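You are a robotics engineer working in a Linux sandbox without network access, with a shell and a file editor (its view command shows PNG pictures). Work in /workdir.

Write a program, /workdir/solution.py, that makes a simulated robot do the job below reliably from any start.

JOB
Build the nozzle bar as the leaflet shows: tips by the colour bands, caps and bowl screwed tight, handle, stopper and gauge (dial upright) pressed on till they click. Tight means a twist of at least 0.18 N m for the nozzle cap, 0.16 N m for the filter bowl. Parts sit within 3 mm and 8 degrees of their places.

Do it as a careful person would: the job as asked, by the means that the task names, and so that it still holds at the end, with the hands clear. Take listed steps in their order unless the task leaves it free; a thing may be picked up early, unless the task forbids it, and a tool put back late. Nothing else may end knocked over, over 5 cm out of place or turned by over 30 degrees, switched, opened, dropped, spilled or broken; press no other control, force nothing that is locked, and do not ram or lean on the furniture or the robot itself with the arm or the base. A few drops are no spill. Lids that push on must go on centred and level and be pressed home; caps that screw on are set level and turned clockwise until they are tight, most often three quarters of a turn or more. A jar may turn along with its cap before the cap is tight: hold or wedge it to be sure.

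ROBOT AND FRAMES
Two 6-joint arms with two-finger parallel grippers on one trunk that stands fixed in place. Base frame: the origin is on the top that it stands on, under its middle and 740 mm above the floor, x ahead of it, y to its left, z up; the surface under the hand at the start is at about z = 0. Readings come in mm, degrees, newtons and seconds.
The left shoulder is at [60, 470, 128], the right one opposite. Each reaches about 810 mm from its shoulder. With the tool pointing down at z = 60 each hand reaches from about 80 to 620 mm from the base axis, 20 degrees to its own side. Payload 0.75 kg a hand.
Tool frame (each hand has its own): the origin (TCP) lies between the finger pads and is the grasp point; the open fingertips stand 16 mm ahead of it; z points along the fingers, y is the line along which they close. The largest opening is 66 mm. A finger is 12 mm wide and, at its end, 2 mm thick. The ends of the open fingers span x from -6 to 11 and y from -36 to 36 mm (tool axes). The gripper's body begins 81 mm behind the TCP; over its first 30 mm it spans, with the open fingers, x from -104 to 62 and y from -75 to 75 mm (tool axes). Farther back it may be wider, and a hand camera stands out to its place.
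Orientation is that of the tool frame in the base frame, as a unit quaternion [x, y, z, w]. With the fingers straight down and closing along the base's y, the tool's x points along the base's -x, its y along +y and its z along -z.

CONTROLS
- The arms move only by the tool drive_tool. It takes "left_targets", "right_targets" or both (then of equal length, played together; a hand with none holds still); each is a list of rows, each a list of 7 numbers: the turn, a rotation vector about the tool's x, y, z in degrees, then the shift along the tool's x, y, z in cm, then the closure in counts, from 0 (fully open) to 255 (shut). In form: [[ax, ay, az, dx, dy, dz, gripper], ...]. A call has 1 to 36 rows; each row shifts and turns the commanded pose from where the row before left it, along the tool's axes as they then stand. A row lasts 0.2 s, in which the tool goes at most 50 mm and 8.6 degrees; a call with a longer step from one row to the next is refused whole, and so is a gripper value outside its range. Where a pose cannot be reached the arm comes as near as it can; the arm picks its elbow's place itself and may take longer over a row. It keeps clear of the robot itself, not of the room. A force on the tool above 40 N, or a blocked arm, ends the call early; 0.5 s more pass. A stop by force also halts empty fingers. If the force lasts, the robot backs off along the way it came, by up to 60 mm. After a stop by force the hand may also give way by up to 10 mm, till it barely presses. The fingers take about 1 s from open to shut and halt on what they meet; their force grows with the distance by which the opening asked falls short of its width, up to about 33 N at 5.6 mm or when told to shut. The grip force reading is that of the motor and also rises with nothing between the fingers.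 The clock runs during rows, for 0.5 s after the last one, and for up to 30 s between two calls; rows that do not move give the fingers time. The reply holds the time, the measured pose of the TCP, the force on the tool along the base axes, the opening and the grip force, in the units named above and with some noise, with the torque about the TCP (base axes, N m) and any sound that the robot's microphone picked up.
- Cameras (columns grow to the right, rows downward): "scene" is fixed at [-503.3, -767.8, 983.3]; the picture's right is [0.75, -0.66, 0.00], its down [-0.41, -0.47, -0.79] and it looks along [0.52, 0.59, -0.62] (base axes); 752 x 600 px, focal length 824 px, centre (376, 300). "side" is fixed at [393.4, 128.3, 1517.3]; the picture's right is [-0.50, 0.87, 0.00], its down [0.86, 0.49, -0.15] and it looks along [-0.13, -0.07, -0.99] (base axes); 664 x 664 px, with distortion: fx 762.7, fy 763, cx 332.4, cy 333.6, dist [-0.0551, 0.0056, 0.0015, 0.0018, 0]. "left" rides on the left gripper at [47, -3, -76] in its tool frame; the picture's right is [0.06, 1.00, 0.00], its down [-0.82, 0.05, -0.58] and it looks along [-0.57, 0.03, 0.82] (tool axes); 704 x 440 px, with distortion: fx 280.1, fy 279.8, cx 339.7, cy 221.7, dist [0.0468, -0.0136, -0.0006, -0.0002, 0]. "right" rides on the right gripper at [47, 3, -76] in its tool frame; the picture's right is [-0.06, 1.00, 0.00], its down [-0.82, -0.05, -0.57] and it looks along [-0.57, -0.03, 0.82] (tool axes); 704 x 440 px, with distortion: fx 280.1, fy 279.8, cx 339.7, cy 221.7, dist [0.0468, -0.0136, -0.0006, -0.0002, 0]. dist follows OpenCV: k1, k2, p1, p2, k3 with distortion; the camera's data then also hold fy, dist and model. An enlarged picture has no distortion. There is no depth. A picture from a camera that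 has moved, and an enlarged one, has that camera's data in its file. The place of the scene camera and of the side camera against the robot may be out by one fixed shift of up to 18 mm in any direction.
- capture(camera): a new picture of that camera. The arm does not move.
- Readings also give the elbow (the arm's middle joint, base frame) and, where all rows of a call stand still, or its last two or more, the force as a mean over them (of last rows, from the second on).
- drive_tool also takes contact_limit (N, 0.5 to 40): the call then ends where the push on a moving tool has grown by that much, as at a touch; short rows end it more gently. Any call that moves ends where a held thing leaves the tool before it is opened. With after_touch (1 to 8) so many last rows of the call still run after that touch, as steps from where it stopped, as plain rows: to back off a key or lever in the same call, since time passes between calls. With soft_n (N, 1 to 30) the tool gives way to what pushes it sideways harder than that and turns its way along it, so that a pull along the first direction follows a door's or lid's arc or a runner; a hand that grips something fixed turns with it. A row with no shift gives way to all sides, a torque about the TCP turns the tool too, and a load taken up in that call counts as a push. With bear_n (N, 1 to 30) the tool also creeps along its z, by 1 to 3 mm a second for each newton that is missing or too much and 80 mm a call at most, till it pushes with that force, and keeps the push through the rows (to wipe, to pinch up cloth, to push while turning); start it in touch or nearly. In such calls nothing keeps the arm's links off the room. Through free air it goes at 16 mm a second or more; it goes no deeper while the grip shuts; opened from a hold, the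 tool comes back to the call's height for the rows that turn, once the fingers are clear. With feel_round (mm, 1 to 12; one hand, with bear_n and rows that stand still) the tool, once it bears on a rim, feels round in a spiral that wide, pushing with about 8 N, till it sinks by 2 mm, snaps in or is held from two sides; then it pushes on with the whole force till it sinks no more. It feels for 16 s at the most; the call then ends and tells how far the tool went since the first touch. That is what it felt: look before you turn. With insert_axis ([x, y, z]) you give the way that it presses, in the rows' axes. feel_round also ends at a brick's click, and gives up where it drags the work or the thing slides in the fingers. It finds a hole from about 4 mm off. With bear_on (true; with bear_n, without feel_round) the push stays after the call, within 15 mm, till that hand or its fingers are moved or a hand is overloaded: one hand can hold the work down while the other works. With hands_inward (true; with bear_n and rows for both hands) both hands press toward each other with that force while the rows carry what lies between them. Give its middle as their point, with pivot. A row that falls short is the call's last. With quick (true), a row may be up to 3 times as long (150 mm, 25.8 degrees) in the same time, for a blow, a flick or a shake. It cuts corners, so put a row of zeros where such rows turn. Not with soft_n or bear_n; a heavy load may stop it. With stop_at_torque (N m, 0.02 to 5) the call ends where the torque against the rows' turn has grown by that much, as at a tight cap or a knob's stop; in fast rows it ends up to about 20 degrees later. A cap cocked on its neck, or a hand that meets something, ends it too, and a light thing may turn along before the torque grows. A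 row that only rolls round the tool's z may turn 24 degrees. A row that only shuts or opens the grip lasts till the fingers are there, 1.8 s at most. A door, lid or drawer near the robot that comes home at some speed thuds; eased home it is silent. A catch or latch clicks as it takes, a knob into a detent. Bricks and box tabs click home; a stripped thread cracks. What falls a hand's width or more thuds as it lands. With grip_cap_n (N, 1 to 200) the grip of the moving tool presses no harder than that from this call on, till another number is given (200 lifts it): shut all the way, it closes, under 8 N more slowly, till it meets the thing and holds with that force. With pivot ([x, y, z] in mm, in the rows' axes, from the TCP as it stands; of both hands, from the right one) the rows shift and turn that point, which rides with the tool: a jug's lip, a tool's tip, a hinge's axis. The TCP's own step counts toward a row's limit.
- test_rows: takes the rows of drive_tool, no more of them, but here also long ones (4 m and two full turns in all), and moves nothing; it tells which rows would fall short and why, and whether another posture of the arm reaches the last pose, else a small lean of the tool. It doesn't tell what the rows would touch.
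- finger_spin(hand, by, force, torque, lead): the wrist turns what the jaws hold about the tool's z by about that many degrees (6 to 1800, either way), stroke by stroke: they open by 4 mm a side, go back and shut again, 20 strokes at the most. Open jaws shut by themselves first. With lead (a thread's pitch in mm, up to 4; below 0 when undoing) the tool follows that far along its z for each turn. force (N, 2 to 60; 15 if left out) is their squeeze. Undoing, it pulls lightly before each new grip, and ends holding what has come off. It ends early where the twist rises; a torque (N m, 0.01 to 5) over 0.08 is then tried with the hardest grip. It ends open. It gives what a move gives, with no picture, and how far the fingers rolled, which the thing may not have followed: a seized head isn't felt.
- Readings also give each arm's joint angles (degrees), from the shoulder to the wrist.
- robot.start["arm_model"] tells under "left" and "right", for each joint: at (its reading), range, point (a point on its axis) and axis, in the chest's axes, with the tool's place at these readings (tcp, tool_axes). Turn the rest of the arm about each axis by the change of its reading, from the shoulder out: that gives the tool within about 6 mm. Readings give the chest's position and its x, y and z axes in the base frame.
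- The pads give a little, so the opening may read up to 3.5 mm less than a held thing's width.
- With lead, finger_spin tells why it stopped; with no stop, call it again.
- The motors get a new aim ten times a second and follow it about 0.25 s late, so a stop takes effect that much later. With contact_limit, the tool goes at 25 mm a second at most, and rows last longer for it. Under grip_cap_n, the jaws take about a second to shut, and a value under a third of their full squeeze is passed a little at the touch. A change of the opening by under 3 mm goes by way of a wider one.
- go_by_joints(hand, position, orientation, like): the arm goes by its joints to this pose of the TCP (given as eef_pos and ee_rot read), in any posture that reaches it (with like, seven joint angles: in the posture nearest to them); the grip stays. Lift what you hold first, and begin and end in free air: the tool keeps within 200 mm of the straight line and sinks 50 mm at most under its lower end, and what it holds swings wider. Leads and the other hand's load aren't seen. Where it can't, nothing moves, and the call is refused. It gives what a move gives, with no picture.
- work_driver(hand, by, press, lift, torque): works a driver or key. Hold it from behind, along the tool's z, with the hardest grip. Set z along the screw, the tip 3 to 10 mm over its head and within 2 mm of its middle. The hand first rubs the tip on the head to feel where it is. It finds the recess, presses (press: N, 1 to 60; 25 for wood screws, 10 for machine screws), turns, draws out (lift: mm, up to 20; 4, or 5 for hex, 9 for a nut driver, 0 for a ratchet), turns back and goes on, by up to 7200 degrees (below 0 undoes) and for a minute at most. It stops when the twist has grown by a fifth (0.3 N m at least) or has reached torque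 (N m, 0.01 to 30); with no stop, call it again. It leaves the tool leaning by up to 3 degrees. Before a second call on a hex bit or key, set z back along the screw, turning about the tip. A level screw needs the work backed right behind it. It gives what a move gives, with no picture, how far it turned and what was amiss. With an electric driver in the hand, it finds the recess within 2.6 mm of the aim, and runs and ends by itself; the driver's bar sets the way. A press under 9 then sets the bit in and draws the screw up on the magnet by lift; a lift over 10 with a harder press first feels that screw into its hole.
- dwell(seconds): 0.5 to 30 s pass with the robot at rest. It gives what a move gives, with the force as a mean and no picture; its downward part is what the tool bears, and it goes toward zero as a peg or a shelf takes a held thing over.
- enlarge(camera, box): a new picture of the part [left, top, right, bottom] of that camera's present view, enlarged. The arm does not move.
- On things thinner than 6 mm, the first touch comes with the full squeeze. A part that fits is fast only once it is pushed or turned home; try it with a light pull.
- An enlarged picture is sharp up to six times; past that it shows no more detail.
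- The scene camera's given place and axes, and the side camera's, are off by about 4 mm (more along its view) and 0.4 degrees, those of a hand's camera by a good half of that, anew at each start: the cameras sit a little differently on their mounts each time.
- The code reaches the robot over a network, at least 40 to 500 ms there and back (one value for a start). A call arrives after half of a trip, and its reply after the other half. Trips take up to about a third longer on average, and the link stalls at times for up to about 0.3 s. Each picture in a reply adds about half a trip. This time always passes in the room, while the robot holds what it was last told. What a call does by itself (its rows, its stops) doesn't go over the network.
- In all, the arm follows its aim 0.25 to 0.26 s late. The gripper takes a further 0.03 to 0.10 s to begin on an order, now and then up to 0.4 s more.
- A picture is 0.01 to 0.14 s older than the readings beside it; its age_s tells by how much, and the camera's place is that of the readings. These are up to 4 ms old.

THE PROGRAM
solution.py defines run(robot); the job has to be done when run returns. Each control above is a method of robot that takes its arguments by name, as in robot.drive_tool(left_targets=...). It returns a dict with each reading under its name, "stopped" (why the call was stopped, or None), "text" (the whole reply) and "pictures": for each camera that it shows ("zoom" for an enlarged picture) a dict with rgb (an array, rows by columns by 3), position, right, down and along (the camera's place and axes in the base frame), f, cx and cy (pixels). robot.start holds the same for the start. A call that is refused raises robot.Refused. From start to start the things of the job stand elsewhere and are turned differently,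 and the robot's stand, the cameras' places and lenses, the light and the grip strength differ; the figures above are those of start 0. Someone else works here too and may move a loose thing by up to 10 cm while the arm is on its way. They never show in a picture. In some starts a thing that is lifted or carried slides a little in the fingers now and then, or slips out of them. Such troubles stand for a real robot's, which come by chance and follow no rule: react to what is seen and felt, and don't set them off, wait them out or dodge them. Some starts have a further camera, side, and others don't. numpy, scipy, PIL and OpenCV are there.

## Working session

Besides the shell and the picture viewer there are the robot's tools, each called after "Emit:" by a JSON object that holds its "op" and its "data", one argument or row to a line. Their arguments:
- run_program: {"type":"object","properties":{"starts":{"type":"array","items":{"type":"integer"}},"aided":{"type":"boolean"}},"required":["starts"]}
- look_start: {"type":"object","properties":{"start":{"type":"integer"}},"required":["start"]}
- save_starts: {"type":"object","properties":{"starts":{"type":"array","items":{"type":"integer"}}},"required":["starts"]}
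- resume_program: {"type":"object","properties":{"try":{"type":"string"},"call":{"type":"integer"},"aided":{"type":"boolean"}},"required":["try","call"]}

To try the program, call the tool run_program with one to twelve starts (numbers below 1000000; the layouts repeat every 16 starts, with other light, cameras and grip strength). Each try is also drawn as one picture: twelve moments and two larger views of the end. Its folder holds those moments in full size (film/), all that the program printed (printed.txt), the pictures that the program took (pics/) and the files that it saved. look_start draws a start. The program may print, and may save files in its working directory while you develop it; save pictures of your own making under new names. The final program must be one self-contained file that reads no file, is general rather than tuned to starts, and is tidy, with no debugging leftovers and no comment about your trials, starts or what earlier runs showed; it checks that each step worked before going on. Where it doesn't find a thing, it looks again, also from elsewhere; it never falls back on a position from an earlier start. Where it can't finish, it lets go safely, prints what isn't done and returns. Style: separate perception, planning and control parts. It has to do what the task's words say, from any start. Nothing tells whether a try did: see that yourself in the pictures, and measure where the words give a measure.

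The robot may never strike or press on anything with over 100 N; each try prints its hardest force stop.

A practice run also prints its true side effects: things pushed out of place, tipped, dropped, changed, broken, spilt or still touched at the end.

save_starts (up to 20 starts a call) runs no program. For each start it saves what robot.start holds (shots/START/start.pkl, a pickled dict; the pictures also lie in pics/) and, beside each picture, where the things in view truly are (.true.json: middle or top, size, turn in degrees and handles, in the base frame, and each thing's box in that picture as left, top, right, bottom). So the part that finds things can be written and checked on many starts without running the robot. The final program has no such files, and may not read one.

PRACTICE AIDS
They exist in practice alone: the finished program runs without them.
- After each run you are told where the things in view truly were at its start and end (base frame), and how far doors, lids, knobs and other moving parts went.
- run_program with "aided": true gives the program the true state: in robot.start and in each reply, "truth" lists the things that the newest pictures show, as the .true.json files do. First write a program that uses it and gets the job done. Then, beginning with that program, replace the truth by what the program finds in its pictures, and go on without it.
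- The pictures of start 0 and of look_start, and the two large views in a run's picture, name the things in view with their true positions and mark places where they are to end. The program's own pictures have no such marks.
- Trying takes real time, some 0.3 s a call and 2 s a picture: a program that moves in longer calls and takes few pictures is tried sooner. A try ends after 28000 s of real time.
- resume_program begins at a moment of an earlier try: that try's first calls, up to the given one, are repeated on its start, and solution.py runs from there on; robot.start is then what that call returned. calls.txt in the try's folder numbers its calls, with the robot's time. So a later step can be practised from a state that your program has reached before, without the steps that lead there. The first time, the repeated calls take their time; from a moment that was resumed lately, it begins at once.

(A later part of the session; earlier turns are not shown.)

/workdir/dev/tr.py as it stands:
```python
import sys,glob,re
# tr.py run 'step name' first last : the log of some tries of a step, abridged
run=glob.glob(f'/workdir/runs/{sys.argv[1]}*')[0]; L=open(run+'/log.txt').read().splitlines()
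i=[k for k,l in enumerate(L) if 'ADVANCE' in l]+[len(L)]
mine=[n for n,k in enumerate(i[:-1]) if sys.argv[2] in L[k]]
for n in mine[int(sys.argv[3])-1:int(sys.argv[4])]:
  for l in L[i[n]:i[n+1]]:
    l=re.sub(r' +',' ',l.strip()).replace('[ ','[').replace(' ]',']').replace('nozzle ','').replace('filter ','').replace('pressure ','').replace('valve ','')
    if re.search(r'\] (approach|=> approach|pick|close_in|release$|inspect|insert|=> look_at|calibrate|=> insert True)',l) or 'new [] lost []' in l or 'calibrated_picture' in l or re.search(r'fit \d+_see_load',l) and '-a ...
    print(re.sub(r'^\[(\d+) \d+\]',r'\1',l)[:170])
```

View /workdir/runs/032_start80/film.png

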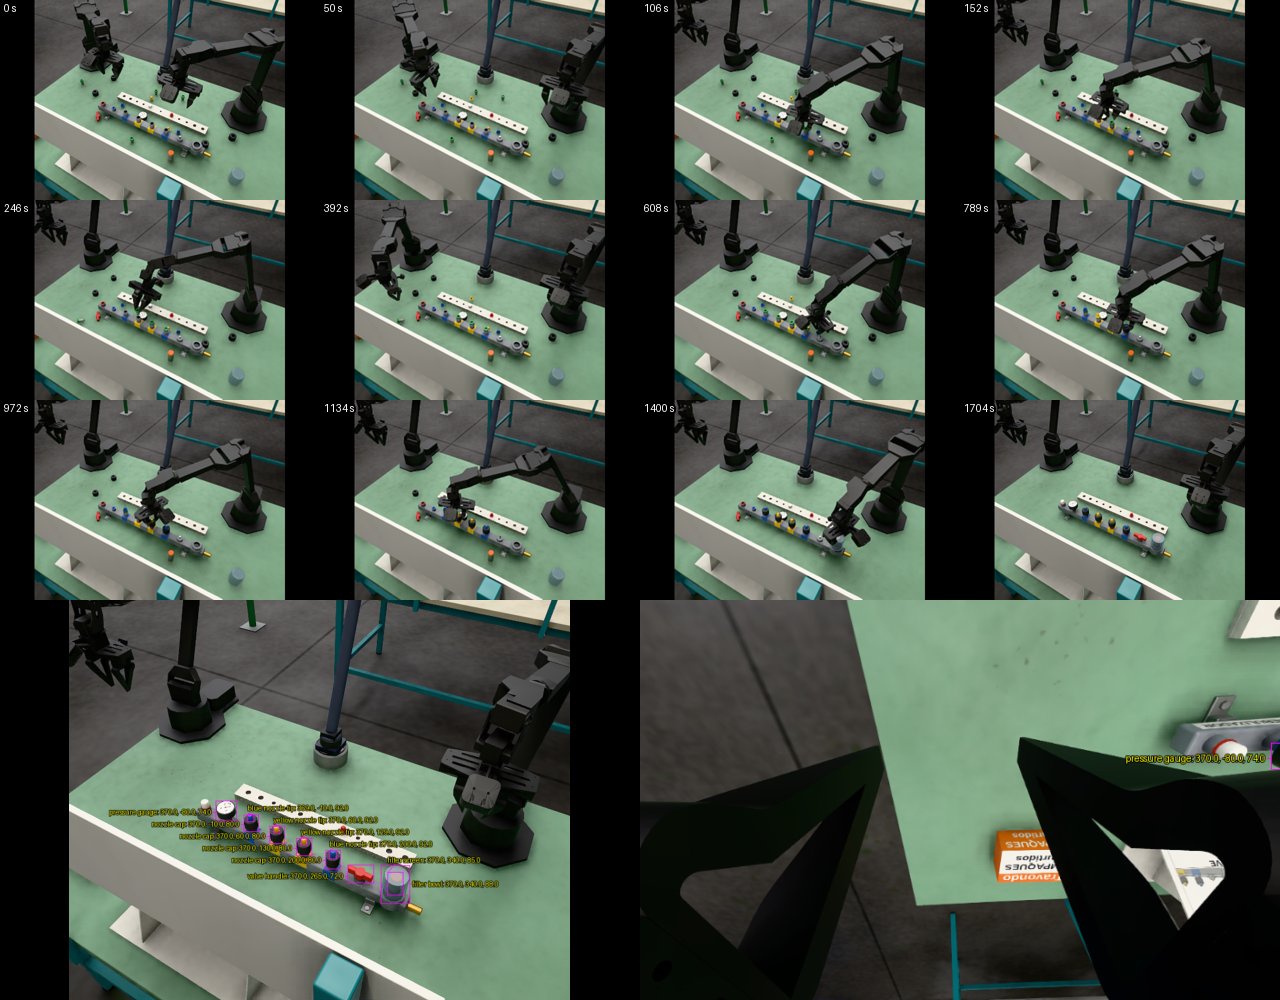

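```bash
cd /workdir/dev; python3 tr.py '032_start80' 'strainer 4' 1 9 | grep -v -E 'FOLLOW|SIGHT|sight_socket' | cut -c1-200 | head -150; grep -n -i -E 'stopped|force' ../runs/032_start80/calls.txt | head
```

```text
162 ==== ADVANCE strainer 4 try 1
162 choose_grasp G(right lean32 w20 o35 c5.6)
163 move right [491.2 -190.6 83.4] t180.0 y-150.0 None
167 examine 162 strainer@[478.8 -180.6 5.5] t83.5 y-74.7 moved [0.2 -0.1 -0.7]
167 choose_grasp G(right lean31 w20 o35 c5.6)
167 move right [531.3 -233.5 48.9] t128.0 y-45.3 None
172 fit 164_pinpoint score 0.46 n 152 chg [-1.5 -0.8 -1.2 -0.6 0.5 0.1]
173 settle miss [-9.5 10. -14.6] F [4.3 -7.5 24.1]
174 SAID drive_tool: stops so far: 1, the hardest at 44 N
174 SAID drive_tool: stopped in row 6 (right hand): the force on the tool passed its limit at 44 N (the readings are from after the stop); the commanded pose is now the m
175 SAID drive_tool: stops so far: 1, the hardest at 44 N
175 SAID drive_tool: stopped in row 6 (right hand): the force on the tool changed by as much as was asked; the commanded pose now lies on the row's line, as far along as 
175 reach_down False miss [-20.4 19.1 -26.] F [-0.7 0.3 3.3]
strainer 4: the fingers haven't got the strainer as they should
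175 recover strainer 4
176 SAID drive_tool: stops so far: 1, the hardest at 44 N
177 SAID drive_tool: stops so far: 1, the hardest at 44 N
177 look_at (490.12, -191.22, 19.50) 150
177 move right [505.3 -200. 169.5] t180.0 y-30.0 None
178 SAID drive_tool: stops so far: 1, the hardest at 44 N
179 SAID drive_tool: stops so far: 1, the hardest at 44 N
180 ==== ADVANCE strainer 4 try 2
180 choose_grasp G(right lean38 w20 o35 c6.1) (1.1s)
180 move right [530.1 -232.3 51.1] t135.0 y134.7 None
181 SAID drive_tool: stops so far: 1, the hardest at 44 N
182 SAID drive_tool: stops so far: 1, the hardest at 44 N
183 SAID drive_tool: stops so far: 1, the hardest at 44 N
185 examine 169 strainer@[478. -179.8 4.4] t83.0 y-43.5 moved [-0.9 0.7 -1.]
185 choose_grasp G(right lean38 w20 o35 c5.3) (1.1s)
186 SAID drive_tool: stops so far: 1, the hardest at 44 N
187 SAID drive_tool: stops so far: 1, the hardest at 44 N
188 fit 170_pinpoint score 0.53 n 184 chg [0.2 0.1 -0.1 0.1 -0.1 -0.]
189 SAID drive_tool: stops so far: 1, the hardest at 44 N
189 settle miss [-15.2 11.6 -20.8] F [7.1 -6.7 35.2]
190 SAID drive_tool: stops so far: 2, the hardest at 44 N
190 SAID drive_tool: stopped in row 2 (right hand): the force on the tool passed its limit at 42 N (the readings are from after the stop); the commanded pose is now the m
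191 SAID drive_tool: stops so far: 2, the hardest at 44 N
191 SAID drive_tool: stopped in row 5 (right hand): the force on the tool changed by as much as was asked; the commanded pose now lies on the row's line, as far along as 
191 reach_down False miss [-26.7 19.9 -33.1] F [1.5 0.9 5.]
strainer 4: the fingers haven't got the strainer as they should
191 recover strainer 4
192 SAID drive_tool: stops so far: 2, the hardest at 44 N
193 SAID drive_tool: stops so far: 2, the hardest at 44 N
193 look_at (490.02, -191.85, 19.50) 150
193 move right [474.9 -183.1 169.5] t180.0 y150.0 None
194 SAID drive_tool: stops so far: 2, the hardest at 44 N
195 SAID drive_tool: stops so far: 2, the hardest at 44 N
196 ==== ADVANCE strainer 4 try 3
196 choose_grasp G(right lean31 w20 o35 c11.8) (1.5s)
196 move right [490.2 -191.8 81.4] t180.0 y150.0 None
197 SAID drive_tool: stops so far: 2, the hardest at 44 N
198 SAID drive_tool: stops so far: 2, the hardest at 44 N
200 examine 175 strainer@[479.4 -180.6 7.] t83.6 y-79.6 moved [1.4 -0.8 2.4]
200 choose_grasp G(right lean32 w20 o35 c11.7) (1.8s)
200 move right [531.5 -233.8 49.8] t128.0 y-45.5 None
201 SAID drive_tool: stops so far: 2, the hardest at 44 N
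203 SAID drive_tool: stops so far: 2, the hardest at 44 N
204 SAID drive_tool: stops so far: 2, the hardest at 44 N
205 fit 177_pinpoint score 0.50 n 161 chg [0.5 -0.5 -1.5 0.1 -0.4 -0.]
206 SAID drive_tool: stops so far: 2, the hardest at 44 N
206 settle miss [-8.3 4.2 -14.3] F [5.9 -3.8 23.]
207 SAID drive_tool: stops so far: 2, the hardest at 44 N
207 SAID drive_tool: stopped in row 6 (right hand): the force on the tool changed by as much as was asked; the commanded pose now lies on the row's line, as far along as 
208 SAID drive_tool: stops so far: 2, the hardest at 44 N
208 SAID drive_tool: stopped in row 6 (right hand): the force on the tool changed by as much as was asked; the commanded pose now lies on the row's line, as far along as 
208 reach_down False miss [-20.4 13.2 -26.2] F [2. -0.3 2.5]
strainer 4: the fingers haven't got the strainer as they should
208 recover strainer 4
209 SAID drive_tool: stops so far: 2, the hardest at 44 N
210 SAID drive_tool: stops so far: 2, the hardest at 44 N
210 look_at (489.10, -191.13, 19.50) 150
210 move right [504.3 -199.9 169.5] t180.0 y-30.0 None
211 SAID drive_tool: stops so far: 2, the hardest at 44 N
212 SAID drive_tool: stops so far: 2, the hardest at 44 N
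213 ==== ADVANCE strainer 4 try 4
213 choose_grasp G(right lean39 w20 o35 c12.0) (2.7s)
213 move right [530.4 -232.6 51.6] t135.0 y134.5 None
214 SAID drive_tool: stops so far: 2, the hardest at 44 N
215 SAID drive_tool: stops so far: 2, the hardest at 44 N
216 SAID drive_tool: stops so far: 2, the hardest at 44 N
218 examine 182 strainer@[477.8 -179.8 4.4] t83.0 y-45.9 moved [-1.6 0.8 -2.5]
218 choose_grasp G(right lean38 w20 o35 c11.3) (2.1s)
219 SAID drive_tool: stops so far: 2, the hardest at 44 N
220 SAID drive_tool: stops so far: 2, the hardest at 44 N
221 fit 183_pinpoint score 0.53 n 182 chg [0.5 -0. 0.3 0. -0.2 0.]
222 SAID drive_tool: stops so far: 2, the hardest at 44 N
222 settle miss [-16.7 12.9 -20.1] F [7.8 -7.4 35.8]
223 SAID drive_tool: stops so far: 3, the hardest at 44 N
223 SAID drive_tool: stopped in row 3 (right hand): the force on the tool passed its limit at 42 N (the readings are from after the stop); the commanded pose is now the m
224 SAID drive_tool: stops so far: 3, the hardest at 44 N
224 SAID drive_tool: stopped in row 6 (right hand): the force on the tool changed by as much as was asked; the commanded pose now lies on the row's line, as far along as 
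224 reach_down False miss [-28.3 21.5 -32.7] F [0.5 1.2 4.1]
strainer 4: the fingers haven't got the strainer as they should
224 recover strainer 4
225 SAID drive_tool: stops so far: 3, the hardest at 44 N
226 SAID drive_tool: stops so far: 3, the hardest at 44 N
226 look_at (490.49, -191.92, 19.50) 150
226 move right [475.3 -183.2 169.5] t180.0 y150.0 None
227 SAID drive_tool: stops so far: 3, the hardest at 44 N
228 SAID drive_tool: stops so far: 3, the hardest at 44 N
229 ==== ADVANCE strainer 4 try 5
229 choose_grasp G(right lean31 w20 o35 c17.8) (2.5s)
229 move right [490. -191.7 81.3] t180.0 y150.0 None
230 SAID drive_tool: stops so far: 3, the hardest at 44 N
231 SAID drive_tool: stops so far: 3, the hardest at 44 N
233 examine 188 strainer@[479.5 -180.5 7.6] t83.8 y-88.5 moved [1.7 -0.8 3.]
233 choose_grasp G(right lean32 w20 o35 c17.6) (2.5s)
233 move right [531.5 -233.9 50.3] t128.0 y-45.8 None
234 SAID drive_tool: stops so far: 3, the hardest at 44 N
236 SAID drive_tool: stops so far: 3, the hardest at 44 N
237 SAID drive_tool: stops so far: 3, the hardest at 44 N
238 fit 190_pinpoint score 0.50 n 159 chg [1.3 -0.6 -1.7 0.1 -0.6 -0.]
239 SAID drive_tool: stops so far: 3, the hardest at 44 N
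239 settle miss [-9.6 4.6 -14.1] F [5.9 -2.4 22.]
240 SAID drive_tool: stops so far: 3, the hardest at 44 N
240 reach_down False miss [-20.6 12.9 -24.6] F [17.1 -5.1 30.7]
strainer 4: the fingers haven't got the strainer as they should
240 recover strainer 4
241 SAID drive_tool: stops so far: 3, the hardest at 44 N
242 SAID drive_tool: stops so far: 3, the hardest at 44 N
242 look_at (488.92, -191.09, 19.50) 150
242 move right [504.1 -199.8 169.5] t180.0 y-30.0 None
243 SAID drive_tool: stops so far: 3, the hardest at 44 N
244 SAID drive_tool: stops so far: 3, the hardest at 44 N
245 ==== ADVANCE strainer 4 try 6
245 choose_grasp G(right lean39 w20 o35 c17.9) (2.7s)
245 move right [530.3 -232.7 52.1] t135.0 y134.2 None
246 SAID drive_tool: stops so far: 3, the hardest at 44 N
247 SAID drive_tool: stops so far: 3, the hardest at 44 N
248 SAID drive_tool: stops so far: 3, the hardest at 44 N
250 examine 195 strainer@[478.3 -179.8 4.1] t82.8 y-46.4 moved [-1.2 0.8 -3.3]
250 choose_grasp G(right lean38 w20 o35 c17.3) (2.5s)
251 SAID drive_tool: stops so far: 3, the hardest at 44 N
252 SAID drive_tool: stops so far: 3, the hardest at 44 N
253 fit 196_pinpoint score 0.53 n 182 chg [0.1 -0.4 -0.1 -0. 0.1 0.]
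254 SAID drive_tool: stops so far: 3, the hardest at 44 N
254 settle miss [-16.8 12.9 -20.] F [9.9 -6.1 36.3]
255 SAID drive_tool: stops so far: 4, the hardest at 44 N
255 SAID drive_tool: stopped in row 3 (right hand): the force on the tool passed its limit at 41 N (the readings are from after the stop); the commanded pose is now the m
256 SAID drive_tool: stops so far: 4, the hardest at 44 N
256 SAID drive_tool: stopped in row 6 (right hand): the force on the tool changed by as much as was asked; the commanded pose now lies on the row's line, as far along as 
256 reach_down False miss [-28.1 21.5 -33.1] F [-0.4 -1.1 2.5]
strainer 4: the fingers haven't got the strainer as they should
256 recover strainer 4
257 SAID drive_tool: stops so far: 4, the hardest at 44 N
258 SAID drive_tool: stops so far: 4, the hardest at 44 N
258 look_at (490.60, -191.87, 19.50) 150
258 move right [475.4 -183.1 169.5] t180.0 y150.0 None
259 SAID drive_tool: stops so far: 4, the hardest at 44 N
260 SAID drive_tool: stops so far: 4, the hardest at 44 N
```

```bash
cd /workdir; cat src/65_planner*
```

```text
# ======================================================================================
# Planning: grasps, places and routes
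# ======================================================================================

PITCHES = np.array([0, 2, 4, 6, 9, 13, 18, 24, 31, 38, 45, 52]) * DEG
TURNS = np.arange(24) * 15 * DEG
DETOUR_COST = 7.0
RUN_UP = 6.0
CARRY_HEIGHTS = (75, 105, 135, 180, 240)

# Styles of gripping: the tool's offset in its own axes, its bank about its x in degrees, and a cost.
PLAIN, DEEP = [((0, 0, 0), 0, 0)], [((0, 0, 4.5), 0, 0)]
CRAMPED = [((x, 0, -3), bank, 2 + abs(bank) / 5) for x in (-4, 4) for bank in (0, -8, 8, -16, 16)]

# Balls (x, y, z, radius) that cover the gripper's body, its camera and the wrist.
BODY_BALLS = np.array([*[(x, y, -97, 19) for x in (-18, 18) for y in (-60, -30, 0, 30, 60)],
                       *[(x, y, -98, 19) for x in (-88, -62, -40, 46) for y in (-14, 14)],
                       (55, 0, -92, 24), (-78, 0, -118, 28), (48, 0, -120, 26),
                       (0, 0, -135, 44), (0, 0, -170, 42), (0, 0, -200, 44)], float)


@functools.lru_cache(maxsize=64)
def empty_hand(opening):
    """Balls in the tool's axes that cover the hand."""
    sections = np.array([(z, *xs, *ys) for z, xs, ys in FINGER_BULK])[::-1]
    levels = [[np.interp(z, sections[:, 0], column) for column in sections.T] for z in np.linspace(8, -64, 8)]
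    points = [(x, side * (opening / 2 + y), z) for z, x0, x1, *ys in [(PAD_END, *PAD_XS, 0, 2), *levels]
              for x in np.linspace(x0, x1, 4) for y in ys for side in (-1, 1)]
    return np.vstack([np.c_[points, np.zeros(len(points))], BODY_BALLS])


def loaded_hand(opening, load):
    """The same with a part in the fingers; its pose is in the tool's axes."""
    return np.vstack([empty_hand(opening), np.pad(carry(load.pose, load.kind.corners), ((0, 0), (0, 1)))])


class Obstacles:
    def __init__(self, scene):
        self.solids, self.scene = scene, [(solid, inverse(T)) for solid, T in scene]
        self.middles = np.array([carry(T, solid.middle) for solid, T in scene])
        self.reaches = np.array([solid.reach for solid, _ in scene])

    def gap(self, points, radii, enough=30.0):
        """The least gap between balls and these solids or the table."""
        least = min(enough, (points[:, 2] - radii).min())
        near = cdist(self.middles, points) - self.reaches[:, None] - radii < least
        for number in np.flatnonzero(near.any(1)):
            solid, T = self.scene[number]
            least = min(least, (solid.distance(carry(T, points[near[number]])) - radii[near[number]]).min())
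        return least

    def hand_gap(self, tool, balls, enough=30.0):
        return self.gap(carry(tool, balls[:, :3]), balls[:, 3], enough)

    def arm_gap(self, arm, angles, balls):
        joints, _, tool = arm.linkage.frames(angles + arm.offsets)
        forearm = carry(arm.base, np.linspace(joints[2], joints[3], 7)[:-1])
        return min(self.hand_gap(arm.base @ tool, balls), self.gap(forearm, np.full(6, 40.0)))


def outward(arm, point):
    return unit((point - carry(arm.base, arm.linkage.shoulder)) * (1, 1, 0))


def near_robot(arms, point):
    """By how much a point on the table lies within the ring round the trunk or a pedestal in which the
    controller may hold a hand back."""
    return max(0, *(ring - np.linalg.norm((point - carry(arm.base, middle))[:2])
                    for arm in arms for middle, ring in ((arm.linkage.shoulder, 190), ((0, 0, 0), 150))))


def within_reach(arm, tool):
    """The pose, leaned about its origin as little as brings it within the arm's reach; or None."""
    hinge = np.cross(outward(arm, tool[:3, 3]), EZ)
    for lean in sorted(np.arange(-40, 41, 2) * DEG, key=abs):
        leaned = frame(tool[:3, 3], rot(hinge * lean) @ tool[:3, :3])
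        if within_range(arm.angles_for(leaned), np.array([0, 0, 3, 0, 0, 0]) * DEG):
            return leaned
    return None


def joint_cost(arm, tool):
    """How awkward a pose is for an arm's joints; infinite if they can't take it with room to spare."""
    angles = arm.angles_for(tool)
    if not within_range(angles, np.array([5, 3, 0, 15, 4, 10]) * DEG) or arm.linkage.meets_itself(angles):
        return np.inf
    stretch = max(0, 53 * DEG - angles[2]) / (17 * DEG)
    return stretch ** 2 + 0.5 * abs(angles[3]) + 0.25 * abs(angles[5] - arm.angles[5])


def crowding(obstacles, tool, balls, ways_out):
    """How cramped a hand is at a pose and on its ways out; infinite if it doesn't fit."""
    if obstacles.hand_gap(tool, balls, 0) < -0.5:
        return np.inf
    gap = min(obstacles.hand_gap(pose, balls, 10) for pose in ways_out)
    return (10 - gap) ** 2 / 14 if gap > 0 else np.inf


def hand_axes(closing, along):
    return np.c_[np.cross(closing, along), closing, along]


def lean(hold):
    """The angle between the fingers and the way in which the held part goes on."""
    return angle_between(hold[:3, 2], -EZ)


def between_fingers(hold, kind):
    """A part's pose in the tool's axes once the fingers have centred and squared it."""
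    axis = hold[:3, 2]
    by_ends = abs(axis[1]) > 0.7
    pinch = kind.middle if by_ends else kind.pinch * EZ
    R = swing(axis, axis * ((0, 1, 0) if by_ends else (1, 0, 1))) @ hold[:3, :3]
    return frame(carry(hold, pinch) * (1, 0, 1) - R @ pinch, R)


def pinching(part, pinch, R, width, offset):
    """The tool's pose, turned as R and offset in its own axes, with a point of a part between the pads. It is drawn
    back as far as the part's flange and the table ask; also tells how deep the point then lies in the pads."""
    tool = frame(pinch + R @ np.subtract(offset, part.kind.pad), R)
    ends, axis = grid(PAD_XS, (-width / 2 - 4, width / 2 + 4), [PAD_END]), part.pose[:3, 2]
    if width == part.kind.width:
        tool[:3, 3] += axis * max(part.kind.deepest - ((carry(tool, ends) - part.pose[:3, 3]) @ axis).min(), 0)
    tool[2, 3] -= min(carry(tool, ends)[:, 2].min(), 0)
    return tool, PAD_END - (pinch - tool[:3, 3]) @ R[:, 2]


def way_cost(arms, start, end):
    """A rough cost of taking a part from one point to another: high if no one arm reaches both."""
    spans = [[np.linalg.norm((point - arm.linkage.shoulder)[:2]) for point in (start, end)] for arm in arms]
    return min(DETOUR_COST, *(max(first - 550, 0) / 25 + max(last - 550, 0) / 20 for first, last in spans)
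               ) + np.linalg.norm(end - start) / 500


@dataclass
class Grasp:
    """A way to grip a part: its pose in the tool's axes, its width, and the opening to come with."""
    arm: "Arm"
    hold: np.ndarray
    width: float
    opening: float
    cost: float
    score: float = 0.0  # the best with which the held part's outline has been matched

    def tool(self, pose):
        return pose @ inverse(self.hold)


@dataclass
class Placing:
    """A pose to bring a held part to: in its socket, or else on the table."""
    pose: np.ndarray
    in_socket: bool
    cost: float


@dataclass
class Shove:
    """A way to move a part along the table: pushed by a fingertip, or pinched at its edge and dragged."""
    arm: "Arm"
    start: np.ndarray  # the tool's pose
    opening: float
    pinches: bool
    cost: float
    stroke: np.ndarray = None


def pushes(arm, corners, way):
    """Poses from which the lower one of the fingers pushes the part with these corners along a way."""
    middle = corners.mean(0)
    contact = (middle + (((corners - middle) @ way).min() - RUN_UP) * way) * (1, 1, 0) + 3 * EZ
    postures = [*itertools.product([0], (0, 15, 35), (-10, 0, 10)), *itertools.product([FULL_OPENING], (50, 55, 60), [0])]
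    for (opening, pitch, bank), up in itertools.product(postures, (-1, 1)):
        R = rot(way * bank * DEG) @ rot(np.cross(way, EZ) * pitch * DEG) @ hand_axes(up * way, -EZ)
        yield Shove(arm, frame(contact - R @ (3, -up * opening / 2, PAD_END), R), opening, False, pitch * DEG)


def drags(arm, corners, way):
    """Poses in which the pads catch the edge of the part with these corners that faces along a way."""
    for pitch, side, offset in itertools.product(PITCHES[5:], (-1, 1), np.arange(4, 30, 3)):
        R = hand_axes(side * np.cross(EZ, way), -way * np.sin(pitch) - EZ * np.cos(pitch))
        start = frame((corners.mean(0) + offset * way) * (1, 1, 0) - R @ (2, 0, PAD_END), R)
        start[2, 3] += 1.5 - carry(start, grid(PAD_XS, [0], [PAD_END]))[:, 2].min()
        x, y, z = carry(inverse(start), corners).T
        bite = np.min([x - PAD_XS[0], PAD_XS[1] - x, PAD_END - z], 0).max()
        if bite > 2.5 and np.abs(y).max() < FULL_OPENING / 2 - 2:
            yield Shove(arm, start, min(round(2 * np.abs(y).max()) + 12, FULL_OPENING), True, offset / 2 - bite)


def closing_lines(arm, part):
    """The directions along which the fingers can close on a part, with its width, a cost, and the
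    point between the fingers."""
    kind, R = part.kind, part.pose[:3, :3]
    if kind is HANDLE:
        lines = [(R @ rot(EZ * turn * DEG) @ (way * EX), kind.width, abs(turn) / 15)
                 for turn in (0, -12, 12) for way in (-1, 1)] + [(way * R[:, 1], HANDLE_SPAN, 2) for way in (-1, 1)]
    else:
        level = abs(R[2, 2]) > np.cos(12 * DEG)
        first = unit(np.cross(R[:, 2], outward(arm, part.middle) if level else EZ))
        lines = [(rot(R[:, 2] * turn) @ first, kind.width, 0) for turn in TURNS]
    lines = [(*line, carry(part.pose, kind.pinch * EZ)) for line in lines]
    if kind in TIPS.values():
        lines += [(line[0], FLANGE_WIDTH, 3, carry(part.pose, FLANGE_HEIGHT * EZ)) for line in lines]
    lines += [(way * R[:, 2], kind.height, 3, part.middle) for way in (-1, 1)]
    awkward = outward(arm, part.middle) * near_robot([arm], part.middle) / 15
    return [(line, width, cost + 4 * abs(line[2]) + abs(line @ awkward), pinch)
            for line, width, cost, pinch in lines if abs(line[2]) < 0.55]


class Planner:
    def __init__(self, world, arms):
        self.world, self.arms = world, arms
        self.failures = []  # arms and poses of the tool at which a grip or a look went wrong
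        self.barred = []  # arms and poses of the tool that the controller doesn't allow

    def obstacles(self, without=None):
        return Obstacles(self.world.solids(without))

    # ----- gripping

    def mistrust(self, arm, tool):
        def count(entries, distance):
            return sum(other is arm and np.linalg.norm(change(pose, tool) * (1, 1, 1, 50, 50, 50)) < distance
                       for other, pose in entries)

        return np.inf if count(self.barred, 10) else 6 * count(self.failures, 30)

    def grasps(self, part, obstacles, pitches=PITCHES, styles=PLAIN):
        """For each arm and each lean of the fingers, the best ways to grip a part; cheapest first."""
        kind, found = part.kind, {}
        for arm, (offset, bank, awkward) in itertools.product(self.arms, styles):
            lines = [line for line in closing_lines(arm, part) if not self.world.under_bar(line[3])]
            for (closing, width, cost, pinch), pitch in itertools.product(lines, np.unique(np.r_[-pitches, pitches])):
                along = rot(closing * pitch) @ unit(closing * closing[2] - EZ)
                tool, bite = pinching(part, pinch, hand_axes(closing, along) @ rot(EX * bank * DEG), width, offset)
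                hold = inverse(tool) @ part.pose
                if bite < 0.8 or kind in TIPS.values() and (lean(hold) > 100 * DEG) != (width == FLANGE_WIDTH):
                    continue
                key = (arm.hand, width, round(np.arctan2(hold[0, 2], -hold[2, 2]) / DEG),
                       round(heading(hold[1, :3]) / DEG) if kind.turns else 0)
                cost += awkward + lean(hold) / (12 * DEG) + abs(pitch) / (30 * DEG) + max(3 - bite, 0)
                cost += joint_cost(arm, tool) + self.mistrust(arm, tool)
                for spare, extra in ((15, 0), (8, 1.5)):
                    if cost + extra < (found[key].cost if key in found else np.inf):
                        opening = min(width + spare, FULL_OPENING)
                        first = lifted(tool, 8) if stands(part) else backed(tool, -8 / along[2])
                        total = cost + extra + crowding(obstacles, tool, empty_hand(opening),
                                                        (first, backed(tool, 22), backed(tool, 50)))
                        if total < (found[key].cost if key in found else np.inf):
                            found[key] = Grasp(arm, hold, width, opening, total)
        return sorted(found.values(), key=lambda grasp: grasp.cost)

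    def way_out(self, grasp, part):
        """Where to take a part first that has just been gripped: straight up, unless it lies under something."""
        tool, obstacles = grasp.arm.tool, self.obstacles(part)
        balls = loaded_hand(grasp.opening, Part(part.kind, grasp.hold))
        is_free = stands(part) or obstacles.hand_gap(lifted(tool, 14), balls) > 2
        return lifted(tool, 40) if is_free else backed(tool, 55)

    def shove(self, part):
        """The best way to move a part that can't be gripped to where it has more room, or None."""
        obstacles, corners, options = self.obstacles(part), carry(part.pose, part.kind.corners), []
        lengths = np.r_[0:30:2, 30:100:6]
        for arm, way in itertools.product(self.arms, [rot(EZ * turn) @ EX for turn in TURNS]):
            gaps = np.array([obstacles.gap(corners + length * way, np.zeros(len(corners)), 0) for length in lengths])
            middles = part.middle * (1, 1, 0) + np.outer(lengths, way)
            room = np.minimum(np.min([distance_to(obstacles.solids, middles + z * EZ) for z in (8, 35)], 0), 45)
            for shove in itertools.chain(pushes(arm, corners, way), drags(arm, corners, way)):
                start, balls = shove.start, empty_hand(shove.opening)
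                cost = shove.cost + joint_cost(arm, start) + self.mistrust(arm, start)
                if (cost == np.inf or obstacles.hand_gap(backed(start, 40), balls, 4) < 3
                        or obstacles.hand_gap(start, empty_hand(10) if shove.pinches else balls, 1) < 0):
                    continue
                for length, gap, gain in zip(lengths, gaps, room - room[0]):
                    stroke = (length + RUN_UP * (not shove.pinches)) * way
                    if gap < gaps[0] - 3 or obstacles.hand_gap(frame(stroke) @ start, balls, 1) < 0:
                        break
                    if gain > 5:
                        options.append(replace(shove, stroke=stroke, cost=cost - gain / 2 + length / 50))
        return min(options, key=lambda option: option.cost, default=None)

    # ----- placing

    def best_turn(self, grasp, kind, pose, turns, rise, obstacles):
        """Of these turns about a part's axis, given with a cost, the best one to bring it to a pose."""
        balls, best = empty_hand(min(grasp.width + 8, FULL_OPENING)), (np.inf, None)
        for turn, extra in turns:
            turned = pose @ frame(R=rot(EZ * turn))
            tool = grasp.tool(turned)
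            cost = extra + (np.pi - tilt(tool)) / (30 * DEG)
            if cost < best[0]:
                cost += max(joint_cost(grasp.arm, tool), joint_cost(grasp.arm, lifted(tool, rise)))
            if cost < best[0]:
                cost += crowding(obstacles, lifted(tool, 2), balls,
                                 (lifted(tool, 10), lifted(tool, rise + 15), backed(tool, 35)))
            if cost < best[0]:
                best = (cost, turned)
        return best

    def free_turns(self, grasp, pose):
        """All turns about a part's axis, counted from one at which the fingers close level and across the arm."""
        across = np.cross(pose[:3, 2], outward(grasp.arm, pose[:3, 3]) if abs(pose[2, 2]) > 0.9 else EZ)
        return heading(across @ pose[:3, :3]) - heading(grasp.hold[1, :3]) + TURNS

    def seating(self, grasp, step, obstacles, turn_known=True):
        """The best way to bring a held part to its socket; a wrong way round costs another grip."""
        kind = step.kind
        pose = self.world.bar @ frame((0, step.y, step.rest))
        if lean(grasp.hold) > 75 * DEG:
            return None
        keyed = kind.turns and turn_known
        turns = [(2 * np.pi * k / kind.turns, 0) for k in range(kind.turns if keyed else 0)]
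        turns += [(turn, 5 if keyed else 0.7 * abs(np.sin(turn + heading(grasp.hold[1, :3]) - np.pi / 2)))
                  for turn in self.free_turns(grasp, pose)]
        cost, pose = self.best_turn(grasp, kind, pose, turns, step.entry + 4 - step.rest, obstacles)
        cost += max(lean(grasp.hold) / (10 * DEG) - 2, 0) ** 2
        return Placing(pose, True, cost) if cost < np.inf else None

    def direct(self, part, grasps, step, obstacles, seatings):
        """Of some grasps, the cheapest that takes a part straight to its socket, and the cost in all."""
        best = (np.inf, None)
        for grasp in grasps:
            if grasp.cost < best[0]:
                key = (grasp.arm.hand, grasp.width, *np.round(grasp.hold[:3, 2 - 2 * bool(part.kind.turns):3], 2).ravel())
                if key not in seatings:
                    seatings[key] = self.seating(grasp, step, obstacles, part.turn_known)
                if seatings[key] and grasp.cost + seatings[key].cost < best[0]:
                    best = (grasp.cost + seatings[key].cost, grasp)
        return best

    def roomy_spots(self, kind, obstacles):
        """Free spots on the table: some that both arms reach, and one that is handy for each."""
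        points = grid(np.arange(110, 470, 20), np.arange(-300, 301, 20), [0])
        room = distance_to(obstacles.solids, points + 10 * EZ) - kind.reach
        spans = np.array([np.linalg.norm((points - carry(arm.base, arm.linkage.shoulder))[:, :2], axis=1)
                          for arm in self.arms])
        cramped = np.where(room > 14, np.maximum(60 - room, 0) / 12, np.inf)
        cramped += np.maximum(170 - np.linalg.norm(points, axis=1), 0) / 20
        spots = []
        for span, count in ((spans.max(0), 4), *((span, 1) for span in spans)):
            cost = cramped + ((span - 380) / 110) ** 2
            for _ in range(count):
                spots.append(points[cost.argmin()])
                cost[np.linalg.norm(points - spots[-1], axis=1) < 45] = np.inf
        return spots

    def has_room(self, grasp, kind, pose):
        """Whether a held part and the opened hand keep clear of all else at a pose on the table."""
        obstacles = self.obstacles()
        return (distance_to(obstacles.solids, carry(pose, kind.corners)).min() > 5
                and obstacles.hand_gap(lifted(grasp.tool(pose), 5), empty_hand(min(grasp.width + 8, FULL_OPENING))) > 0)

    def stopovers(self, step, obstacles):
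        """Poses on the table for a part, with what the rest of its way costs: standing ones, then leaning
        ones, from which it can go to its socket; then any that leave more room."""
        kind, seatings = step.kind, {}
        spots = self.roomy_spots(kind, obstacles)

        def poses(tilt_deg):
            turns = TURNS[::2] if tilt_deg % 180 else TURNS[:12:3] if kind is HANDLE else [0]
            return [frame(spot) @ kind.resting(tilt_deg, turn) for spot in spots for turn in turns]

        for tilt_deg, pitches in ((0, PITCHES[[0, 2, 4, 6]]), (kind.tilts[1], PITCHES[6:])):
            costs = [(self.direct(part, self.grasps(part, obstacles, pitches), step, obstacles, seatings)[0], part.pose)
                     for part in (Part(kind, pose) for pose in poses(tilt_deg))]
            yield sorted((entry for entry in costs if entry[0] < np.inf), key=lambda entry: entry[0])
        yield [(3 * DETOUR_COST + tilt_deg / 5, pose) for tilt_deg in sorted(kind.tilts) for pose in poses(tilt_deg)]

    def setting_down(self, grasp, kind, stopovers, obstacles):
        """The best of these stopovers to bring a held part to."""
        best = None
        for onward, pose in stopovers:
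            if best and onward + DETOUR_COST >= best.cost:
                break
            turns = (0, np.pi) if kind is HANDLE else self.free_turns(grasp, pose)
            cost, pose = self.best_turn(grasp, kind, pose, [(turn, 0) for turn in turns], 15, obstacles)
            if cost + onward + DETOUR_COST < (best.cost if best else np.inf):
                best = Placing(pose, False, cost + onward + DETOUR_COST)
        return best

    def choose_grasp(self, part, step):
        """The grasp with which a part's way to its socket begins, or None."""
        obstacles = self.obstacles(part)
        grasps = self.grasps(part, obstacles)
        if not grasps or grasps[0].cost > 12:
            grasps += self.grasps(part, obstacles, styles=CRAMPED)
        cost, best = self.direct(part, grasps, step, obstacles, {})
        if cost > DETOUR_COST + 3:
            for stopovers in self.stopovers(step, obstacles) if grasps else ():
                for grasp in grasps:
                    if stopovers and grasp.cost + DETOUR_COST + stopovers[0][0] < cost:
                        placing = self.setting_down(grasp, part.kind, stopovers, obstacles)
                        if placing and grasp.cost + placing.cost < cost:
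                            cost, best = grasp.cost + placing.cost, grasp
                if best:
                    break
        return best

    def choose_placing(self, grasp, step, turn_known, socket=True):
        """Where to take a part that is in the hand, or None."""
        obstacles = self.obstacles()
        best = self.seating(grasp, step, obstacles, turn_known) if socket else None
        if not best or best.cost > DETOUR_COST + 3:
            for stopovers in self.stopovers(step, obstacles):
                options = [best, self.setting_down(grasp, step.kind, stopovers, obstacles)]
                best = min(filter(None, options), key=lambda placing: placing.cost, default=None)
                if best:
                    break
        return best

    def stroke(self, arm, part, opening):
        """The least and the most roll of the longest stroke with which a hand can turn a part."""
        obstacles, balls, ends = self.obstacles(part), empty_hand(opening), []
        for way in (-1, 1):
            turn = 0
            while (abs(arm.roll + turn + way * 10 * DEG) < 160 * DEG
                   and obstacles.hand_gap(arm.tool @ frame(R=rot(EZ * (turn + way * 10 * DEG))), balls) > 3):
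                turn += way * 10 * DEG
            ends.append(arm.roll + turn)
        length = min(ends[1] - ends[0], 150 * DEG)
        least = np.clip(arm.roll - length / 2, ends[0], ends[1] - length)
        return least, least + length

    # ----- looking and travelling

    def vantage(self, point, distance, arms=None, away_from=None):
        """An arm and a pose from which its camera sees a point, by choice from another side; from low
        down if the point lies under the bar."""
        obstacles, balls, best = self.obstacles(), empty_hand(FULL_OPENING), (np.inf, None, None)
        scene, low = self.world.solids(loose=False), self.world.under_bar(point)
        for arm, turn, farther in itertools.product(arms or self.arms, TURNS[::2], (0, 45)):
            ways = [rot(EZ * side * DEG) @ self.world.bar[:3, 0] for side in (-30, 0, 30, 150, 180, 210)]
            for way, slant in itertools.product(*((ways, (40, 52)) if low else ([outward(arm, point)], (0, 15, 30, 45)))):
                R = rot(np.cross(way, EZ) * slant * DEG) @ rot(EZ * turn) @ np.diag([-1, 1, -1])
                tool = frame(point - R @ (20 - 0.25 * (distance + farther), 0, distance + farther), R)
                sight = point - carry(tool, arm.mount[:3, 3])
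                cost = farther / 10 + joint_cost(arm, tool) + self.mistrust(arm, tool)
                cost += 12 * abs(sight[2] / (sight @ self.world.bar[:3, 0])) if low else slant / 15
                cost += 0 if away_from is None else 6 * unit(sight) @ away_from
                if cost < best[0] and obstacles.hand_gap(tool, balls) > 24:
                    hidden = np.linalg.norm(sight) - cast(scene, point - sight, unit(sight)[None])[0][0]
                    best = min(best, (cost + 12 * (hidden > 30), arm, tool), key=lambda option: option[0])
        return best[1:]

    def route(self, arm, goal, load=None):
        """A path to a pose: up, over and down, no higher than it needs to be; or None."""
        obstacles, opening = self.obstacles(), round(arm.opening)
        balls = loaded_hand(opening, load) if load else empty_hand(opening)
        ends = (arm.tool, goal)
        bottoms = [(carry(T, balls[:, :3])[:, 2] - balls[:, 3]).min() for T in ends]
        wanted = min(obstacles.hand_gap(T, balls, 14) for T in ends) - 3
        best = (-np.inf, None)
        for height, tucked in itertools.product(CARRY_HEIGHTS, (False, True)):
            up, over = (within_reach(arm, lifted(T, max(height - bottom, 0))) for T, bottom in zip(ends, bottoms))
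            if up is None or over is None:
                continue
            corners = [arm.angles_for(up), arm.angles_for(over)]
            if tucked:
                middle = arm.pose((corners[0] + corners[1]) / 2)
                span = np.linalg.norm((middle[:3, 3] - carry(arm.base, arm.linkage.shoulder))[:2])
                middle = within_reach(arm, frame(outward(arm, middle[:3, 3]) * (330 - span)) @ middle)
                if middle is None:
                    continue
                corners.insert(1, arm.angles_for(middle))
            sweep = [angles for a, b in zip(corners, corners[1:])
                     for angles in np.linspace(a, b, int(np.abs(b - a).max() / (3 * DEG)) + 2)[1:]]
            climb, descent = arm.line(up), arm.line(goal, over)
            lowest = min((carry(arm.pose(angles), balls[:, :3])[:, 2] - balls[:, 3]).min() for angles in sweep)
            short = np.linalg.norm(change(up, over) * (1, 1, 1, 60, 60, 60)) < 30
            spare = min(min(obstacles.arm_gap(arm, angles, balls) for angles in sweep) - (wanted if short else 16),
                        min(obstacles.arm_gap(arm, angles, balls) for angles in (climb + descent)[::2]) - wanted,
                        lowest - 65)
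            if spare > best[0]:
                best = (spare, climb + sweep + descent)
            if spare >= 0:
                break
        return best[1] if best[0] > -10 else None
```

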